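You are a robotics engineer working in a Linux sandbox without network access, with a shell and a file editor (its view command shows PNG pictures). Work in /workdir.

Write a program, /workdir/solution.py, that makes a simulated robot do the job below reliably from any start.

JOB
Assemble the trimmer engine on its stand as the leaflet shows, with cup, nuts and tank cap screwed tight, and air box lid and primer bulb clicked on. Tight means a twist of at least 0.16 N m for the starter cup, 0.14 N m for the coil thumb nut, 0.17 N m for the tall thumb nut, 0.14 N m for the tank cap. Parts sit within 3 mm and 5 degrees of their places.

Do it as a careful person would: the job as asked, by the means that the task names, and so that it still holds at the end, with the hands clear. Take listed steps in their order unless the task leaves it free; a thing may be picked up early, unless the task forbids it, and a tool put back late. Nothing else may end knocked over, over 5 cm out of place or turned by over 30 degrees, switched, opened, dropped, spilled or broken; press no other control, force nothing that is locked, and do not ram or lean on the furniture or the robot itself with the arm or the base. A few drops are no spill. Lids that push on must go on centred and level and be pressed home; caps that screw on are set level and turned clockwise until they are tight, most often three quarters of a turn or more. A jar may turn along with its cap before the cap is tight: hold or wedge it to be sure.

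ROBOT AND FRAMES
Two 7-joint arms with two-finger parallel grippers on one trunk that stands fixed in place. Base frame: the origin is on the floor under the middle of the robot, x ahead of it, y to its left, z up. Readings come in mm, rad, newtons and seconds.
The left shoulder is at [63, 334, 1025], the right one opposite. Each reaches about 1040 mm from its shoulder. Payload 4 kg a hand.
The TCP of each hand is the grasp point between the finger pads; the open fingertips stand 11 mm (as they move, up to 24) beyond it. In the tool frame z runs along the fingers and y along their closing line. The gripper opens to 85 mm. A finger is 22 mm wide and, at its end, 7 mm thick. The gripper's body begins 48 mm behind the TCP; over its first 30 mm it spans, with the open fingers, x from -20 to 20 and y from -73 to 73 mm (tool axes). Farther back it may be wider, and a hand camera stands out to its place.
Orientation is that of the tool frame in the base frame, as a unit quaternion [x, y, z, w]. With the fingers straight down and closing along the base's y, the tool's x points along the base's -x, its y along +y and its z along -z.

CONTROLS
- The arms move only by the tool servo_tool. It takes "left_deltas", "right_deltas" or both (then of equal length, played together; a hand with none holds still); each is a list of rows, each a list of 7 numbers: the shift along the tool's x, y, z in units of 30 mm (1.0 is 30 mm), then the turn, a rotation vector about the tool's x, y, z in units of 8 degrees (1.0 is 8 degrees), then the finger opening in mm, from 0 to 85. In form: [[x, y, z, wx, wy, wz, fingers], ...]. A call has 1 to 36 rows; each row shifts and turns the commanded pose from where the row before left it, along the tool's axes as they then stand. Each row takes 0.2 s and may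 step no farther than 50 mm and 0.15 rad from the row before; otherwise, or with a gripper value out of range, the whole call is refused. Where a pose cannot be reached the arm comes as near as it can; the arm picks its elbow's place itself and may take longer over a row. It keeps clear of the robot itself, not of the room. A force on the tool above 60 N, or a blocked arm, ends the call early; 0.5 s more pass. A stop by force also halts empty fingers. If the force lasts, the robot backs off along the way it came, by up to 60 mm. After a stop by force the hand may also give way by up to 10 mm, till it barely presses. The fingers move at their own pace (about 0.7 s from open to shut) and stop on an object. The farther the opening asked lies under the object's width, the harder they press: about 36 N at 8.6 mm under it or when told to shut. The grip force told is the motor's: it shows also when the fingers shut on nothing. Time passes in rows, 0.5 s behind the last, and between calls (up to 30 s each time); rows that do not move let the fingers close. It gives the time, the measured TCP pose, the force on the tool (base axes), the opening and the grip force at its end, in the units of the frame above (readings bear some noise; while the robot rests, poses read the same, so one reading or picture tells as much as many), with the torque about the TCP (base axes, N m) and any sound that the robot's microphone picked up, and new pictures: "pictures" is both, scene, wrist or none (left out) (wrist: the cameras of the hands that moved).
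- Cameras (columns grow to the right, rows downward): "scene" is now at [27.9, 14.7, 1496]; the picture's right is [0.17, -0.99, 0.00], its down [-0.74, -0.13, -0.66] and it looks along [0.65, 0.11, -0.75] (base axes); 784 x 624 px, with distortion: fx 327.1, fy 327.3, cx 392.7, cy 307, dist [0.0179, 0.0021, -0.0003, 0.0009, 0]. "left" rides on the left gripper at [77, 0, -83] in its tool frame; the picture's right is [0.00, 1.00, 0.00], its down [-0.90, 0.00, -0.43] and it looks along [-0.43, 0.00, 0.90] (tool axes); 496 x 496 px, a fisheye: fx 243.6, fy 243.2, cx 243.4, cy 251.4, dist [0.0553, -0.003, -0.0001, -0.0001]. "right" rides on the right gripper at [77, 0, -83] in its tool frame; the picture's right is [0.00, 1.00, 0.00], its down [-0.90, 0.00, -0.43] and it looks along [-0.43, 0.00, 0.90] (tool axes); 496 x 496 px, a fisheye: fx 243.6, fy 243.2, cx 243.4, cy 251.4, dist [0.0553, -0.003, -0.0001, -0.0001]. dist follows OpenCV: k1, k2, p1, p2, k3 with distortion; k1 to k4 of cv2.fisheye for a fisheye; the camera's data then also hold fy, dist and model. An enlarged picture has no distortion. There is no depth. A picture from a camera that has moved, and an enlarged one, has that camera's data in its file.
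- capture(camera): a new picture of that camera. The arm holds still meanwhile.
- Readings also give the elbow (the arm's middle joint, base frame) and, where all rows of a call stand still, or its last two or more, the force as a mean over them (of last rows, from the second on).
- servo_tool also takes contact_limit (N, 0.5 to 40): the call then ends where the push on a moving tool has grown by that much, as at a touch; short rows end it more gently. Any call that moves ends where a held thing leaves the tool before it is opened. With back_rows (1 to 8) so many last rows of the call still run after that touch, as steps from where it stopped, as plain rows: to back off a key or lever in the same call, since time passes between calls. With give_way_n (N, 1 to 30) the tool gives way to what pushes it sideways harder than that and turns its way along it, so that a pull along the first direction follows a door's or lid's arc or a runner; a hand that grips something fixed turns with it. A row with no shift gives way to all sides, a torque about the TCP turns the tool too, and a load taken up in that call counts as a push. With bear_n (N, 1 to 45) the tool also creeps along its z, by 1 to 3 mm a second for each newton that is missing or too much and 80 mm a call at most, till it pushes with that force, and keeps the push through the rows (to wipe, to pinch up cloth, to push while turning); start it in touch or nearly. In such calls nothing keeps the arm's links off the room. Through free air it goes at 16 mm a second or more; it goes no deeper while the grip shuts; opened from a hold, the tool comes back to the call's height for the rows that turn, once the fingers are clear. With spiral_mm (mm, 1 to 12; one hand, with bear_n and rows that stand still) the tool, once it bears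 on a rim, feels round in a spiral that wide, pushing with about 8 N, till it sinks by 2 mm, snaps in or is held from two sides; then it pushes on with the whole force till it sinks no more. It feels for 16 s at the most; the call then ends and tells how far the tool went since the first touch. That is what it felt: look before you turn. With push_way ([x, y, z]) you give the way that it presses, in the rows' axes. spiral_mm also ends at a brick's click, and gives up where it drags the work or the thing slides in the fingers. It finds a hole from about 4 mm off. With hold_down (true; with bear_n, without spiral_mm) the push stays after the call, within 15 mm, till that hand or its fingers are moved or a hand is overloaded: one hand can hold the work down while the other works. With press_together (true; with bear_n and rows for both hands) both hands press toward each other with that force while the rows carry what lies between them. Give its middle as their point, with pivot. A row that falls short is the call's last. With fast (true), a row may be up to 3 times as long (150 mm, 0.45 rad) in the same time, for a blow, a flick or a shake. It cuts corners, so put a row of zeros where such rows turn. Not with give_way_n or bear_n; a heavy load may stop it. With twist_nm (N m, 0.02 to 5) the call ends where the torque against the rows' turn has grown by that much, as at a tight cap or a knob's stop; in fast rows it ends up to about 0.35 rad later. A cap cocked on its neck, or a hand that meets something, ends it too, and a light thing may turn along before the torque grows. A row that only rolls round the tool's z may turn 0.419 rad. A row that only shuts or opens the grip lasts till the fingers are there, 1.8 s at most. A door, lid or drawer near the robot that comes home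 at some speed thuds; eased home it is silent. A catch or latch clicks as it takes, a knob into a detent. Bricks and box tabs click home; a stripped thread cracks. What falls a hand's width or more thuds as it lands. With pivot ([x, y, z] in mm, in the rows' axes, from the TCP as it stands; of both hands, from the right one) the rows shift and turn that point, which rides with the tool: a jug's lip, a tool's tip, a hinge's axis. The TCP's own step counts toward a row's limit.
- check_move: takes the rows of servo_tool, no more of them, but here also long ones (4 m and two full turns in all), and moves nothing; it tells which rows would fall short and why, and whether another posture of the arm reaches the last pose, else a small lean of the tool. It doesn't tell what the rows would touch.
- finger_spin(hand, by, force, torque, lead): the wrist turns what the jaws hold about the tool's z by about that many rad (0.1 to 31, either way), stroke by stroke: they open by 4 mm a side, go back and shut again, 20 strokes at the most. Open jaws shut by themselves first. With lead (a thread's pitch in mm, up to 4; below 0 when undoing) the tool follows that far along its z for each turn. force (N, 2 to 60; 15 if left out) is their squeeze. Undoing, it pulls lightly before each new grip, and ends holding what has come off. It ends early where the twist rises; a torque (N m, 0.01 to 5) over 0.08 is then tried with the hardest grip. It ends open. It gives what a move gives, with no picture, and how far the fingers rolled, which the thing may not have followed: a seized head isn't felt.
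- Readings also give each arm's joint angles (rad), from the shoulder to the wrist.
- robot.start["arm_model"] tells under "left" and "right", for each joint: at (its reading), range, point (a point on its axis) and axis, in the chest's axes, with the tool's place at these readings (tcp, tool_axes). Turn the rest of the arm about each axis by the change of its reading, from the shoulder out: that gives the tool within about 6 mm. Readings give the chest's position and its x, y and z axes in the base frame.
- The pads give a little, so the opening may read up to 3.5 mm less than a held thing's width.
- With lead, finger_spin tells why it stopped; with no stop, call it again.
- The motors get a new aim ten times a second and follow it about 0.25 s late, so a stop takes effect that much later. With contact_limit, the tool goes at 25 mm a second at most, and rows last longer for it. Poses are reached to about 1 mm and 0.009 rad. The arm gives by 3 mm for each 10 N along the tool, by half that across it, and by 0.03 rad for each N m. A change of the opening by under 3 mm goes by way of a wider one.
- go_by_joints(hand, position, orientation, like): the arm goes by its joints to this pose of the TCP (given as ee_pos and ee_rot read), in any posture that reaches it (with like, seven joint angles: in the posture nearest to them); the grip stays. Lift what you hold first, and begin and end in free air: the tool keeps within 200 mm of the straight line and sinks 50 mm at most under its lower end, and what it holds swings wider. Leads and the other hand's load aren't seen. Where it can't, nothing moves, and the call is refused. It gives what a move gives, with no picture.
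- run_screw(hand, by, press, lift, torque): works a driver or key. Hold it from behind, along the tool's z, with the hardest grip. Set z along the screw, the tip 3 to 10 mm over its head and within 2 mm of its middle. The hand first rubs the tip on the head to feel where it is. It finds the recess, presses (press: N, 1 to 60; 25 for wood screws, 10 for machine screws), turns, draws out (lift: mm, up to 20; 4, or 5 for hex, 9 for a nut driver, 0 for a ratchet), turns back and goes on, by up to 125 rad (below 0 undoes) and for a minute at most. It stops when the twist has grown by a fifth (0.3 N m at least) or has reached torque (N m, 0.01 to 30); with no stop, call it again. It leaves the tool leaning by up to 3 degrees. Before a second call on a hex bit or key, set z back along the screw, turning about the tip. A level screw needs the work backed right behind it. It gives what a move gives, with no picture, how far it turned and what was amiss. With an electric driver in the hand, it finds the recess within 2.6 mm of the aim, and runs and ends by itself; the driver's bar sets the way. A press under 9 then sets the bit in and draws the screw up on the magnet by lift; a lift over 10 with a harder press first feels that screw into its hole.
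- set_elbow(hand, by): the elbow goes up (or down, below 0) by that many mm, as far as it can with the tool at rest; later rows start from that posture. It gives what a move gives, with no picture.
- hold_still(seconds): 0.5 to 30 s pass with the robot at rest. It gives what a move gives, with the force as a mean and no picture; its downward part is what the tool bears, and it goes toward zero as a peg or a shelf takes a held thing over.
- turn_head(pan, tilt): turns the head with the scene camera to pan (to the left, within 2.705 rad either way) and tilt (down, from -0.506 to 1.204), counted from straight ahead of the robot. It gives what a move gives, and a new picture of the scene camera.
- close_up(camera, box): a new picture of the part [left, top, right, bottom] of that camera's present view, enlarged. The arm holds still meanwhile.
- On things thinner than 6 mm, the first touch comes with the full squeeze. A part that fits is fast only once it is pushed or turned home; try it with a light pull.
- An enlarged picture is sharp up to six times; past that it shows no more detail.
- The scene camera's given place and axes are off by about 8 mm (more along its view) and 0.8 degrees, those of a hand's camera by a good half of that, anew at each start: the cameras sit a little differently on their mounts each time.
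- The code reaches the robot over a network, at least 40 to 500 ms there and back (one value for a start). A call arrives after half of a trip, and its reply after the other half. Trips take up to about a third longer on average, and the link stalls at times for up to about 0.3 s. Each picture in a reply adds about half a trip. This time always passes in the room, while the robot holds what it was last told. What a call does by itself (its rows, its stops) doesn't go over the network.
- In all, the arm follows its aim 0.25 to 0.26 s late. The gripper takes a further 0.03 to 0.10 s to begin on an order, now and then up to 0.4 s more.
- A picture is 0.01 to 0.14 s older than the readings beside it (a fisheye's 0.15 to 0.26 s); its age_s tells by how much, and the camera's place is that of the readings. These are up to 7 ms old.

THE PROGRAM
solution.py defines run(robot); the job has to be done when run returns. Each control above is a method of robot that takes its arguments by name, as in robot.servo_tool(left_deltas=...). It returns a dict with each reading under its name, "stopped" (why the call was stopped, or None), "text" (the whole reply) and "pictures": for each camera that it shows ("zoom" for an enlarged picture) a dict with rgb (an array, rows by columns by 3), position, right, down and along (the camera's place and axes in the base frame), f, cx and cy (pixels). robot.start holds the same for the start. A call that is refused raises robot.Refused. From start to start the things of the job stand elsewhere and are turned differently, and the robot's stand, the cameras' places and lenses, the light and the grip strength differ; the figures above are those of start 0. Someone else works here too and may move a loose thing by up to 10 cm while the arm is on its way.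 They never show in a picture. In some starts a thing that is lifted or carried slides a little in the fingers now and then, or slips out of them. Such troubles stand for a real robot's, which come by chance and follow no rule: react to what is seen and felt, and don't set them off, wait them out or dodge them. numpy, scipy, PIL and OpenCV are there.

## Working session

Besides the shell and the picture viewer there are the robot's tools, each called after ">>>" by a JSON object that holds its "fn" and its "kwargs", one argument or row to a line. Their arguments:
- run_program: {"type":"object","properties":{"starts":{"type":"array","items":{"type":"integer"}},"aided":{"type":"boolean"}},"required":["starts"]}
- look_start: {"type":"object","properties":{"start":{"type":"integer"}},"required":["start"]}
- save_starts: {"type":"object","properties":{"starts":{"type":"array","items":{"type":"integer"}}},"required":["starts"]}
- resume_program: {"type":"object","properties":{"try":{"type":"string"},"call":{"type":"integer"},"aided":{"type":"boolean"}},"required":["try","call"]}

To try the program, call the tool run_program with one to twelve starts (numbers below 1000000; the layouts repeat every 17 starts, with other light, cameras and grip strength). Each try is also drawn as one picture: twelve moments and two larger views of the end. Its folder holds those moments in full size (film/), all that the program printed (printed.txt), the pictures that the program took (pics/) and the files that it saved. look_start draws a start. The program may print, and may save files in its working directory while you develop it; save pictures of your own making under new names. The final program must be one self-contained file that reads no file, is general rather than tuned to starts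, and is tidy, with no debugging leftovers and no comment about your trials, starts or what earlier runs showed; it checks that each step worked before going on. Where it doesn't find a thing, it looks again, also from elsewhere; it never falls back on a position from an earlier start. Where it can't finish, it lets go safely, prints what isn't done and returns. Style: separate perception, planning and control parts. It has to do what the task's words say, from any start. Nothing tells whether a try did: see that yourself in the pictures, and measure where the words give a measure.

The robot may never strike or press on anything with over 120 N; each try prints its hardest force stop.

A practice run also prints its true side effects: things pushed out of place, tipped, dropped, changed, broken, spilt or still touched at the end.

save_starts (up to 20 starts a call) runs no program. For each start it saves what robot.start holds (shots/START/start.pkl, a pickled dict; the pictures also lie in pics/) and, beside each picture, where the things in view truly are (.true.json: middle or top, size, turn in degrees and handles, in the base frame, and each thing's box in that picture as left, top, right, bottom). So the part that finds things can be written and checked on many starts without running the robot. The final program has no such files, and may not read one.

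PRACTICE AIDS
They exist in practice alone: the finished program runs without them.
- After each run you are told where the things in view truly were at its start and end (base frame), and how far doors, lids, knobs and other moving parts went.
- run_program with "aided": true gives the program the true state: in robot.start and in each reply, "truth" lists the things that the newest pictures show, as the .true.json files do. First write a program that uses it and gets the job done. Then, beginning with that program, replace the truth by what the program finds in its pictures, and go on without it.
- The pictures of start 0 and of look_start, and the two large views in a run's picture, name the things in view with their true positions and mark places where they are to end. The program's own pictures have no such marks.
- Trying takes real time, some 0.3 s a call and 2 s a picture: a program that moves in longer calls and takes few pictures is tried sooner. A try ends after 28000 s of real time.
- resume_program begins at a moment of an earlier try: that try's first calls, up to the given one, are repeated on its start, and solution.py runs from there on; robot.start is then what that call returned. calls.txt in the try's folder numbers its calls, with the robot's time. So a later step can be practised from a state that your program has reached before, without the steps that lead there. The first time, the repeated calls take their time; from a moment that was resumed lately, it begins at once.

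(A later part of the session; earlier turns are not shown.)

View /workdir/dev/m.png

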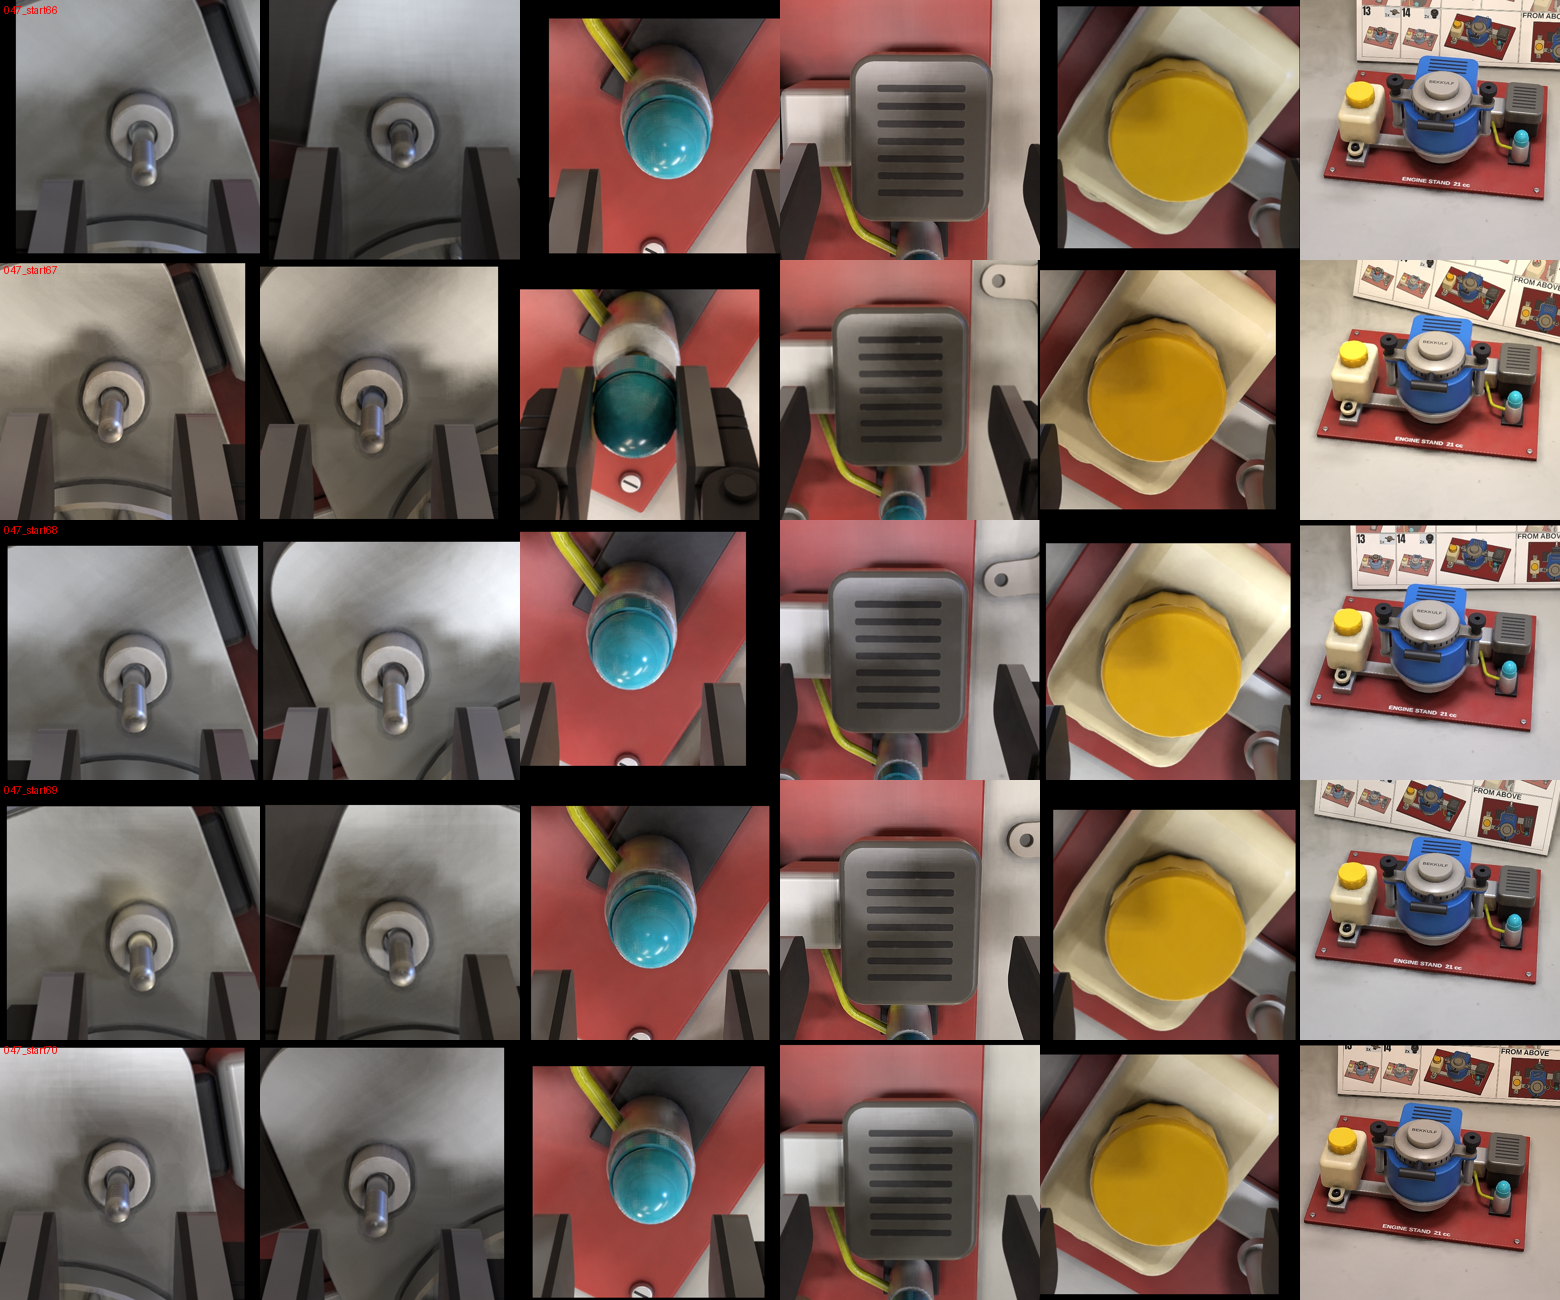

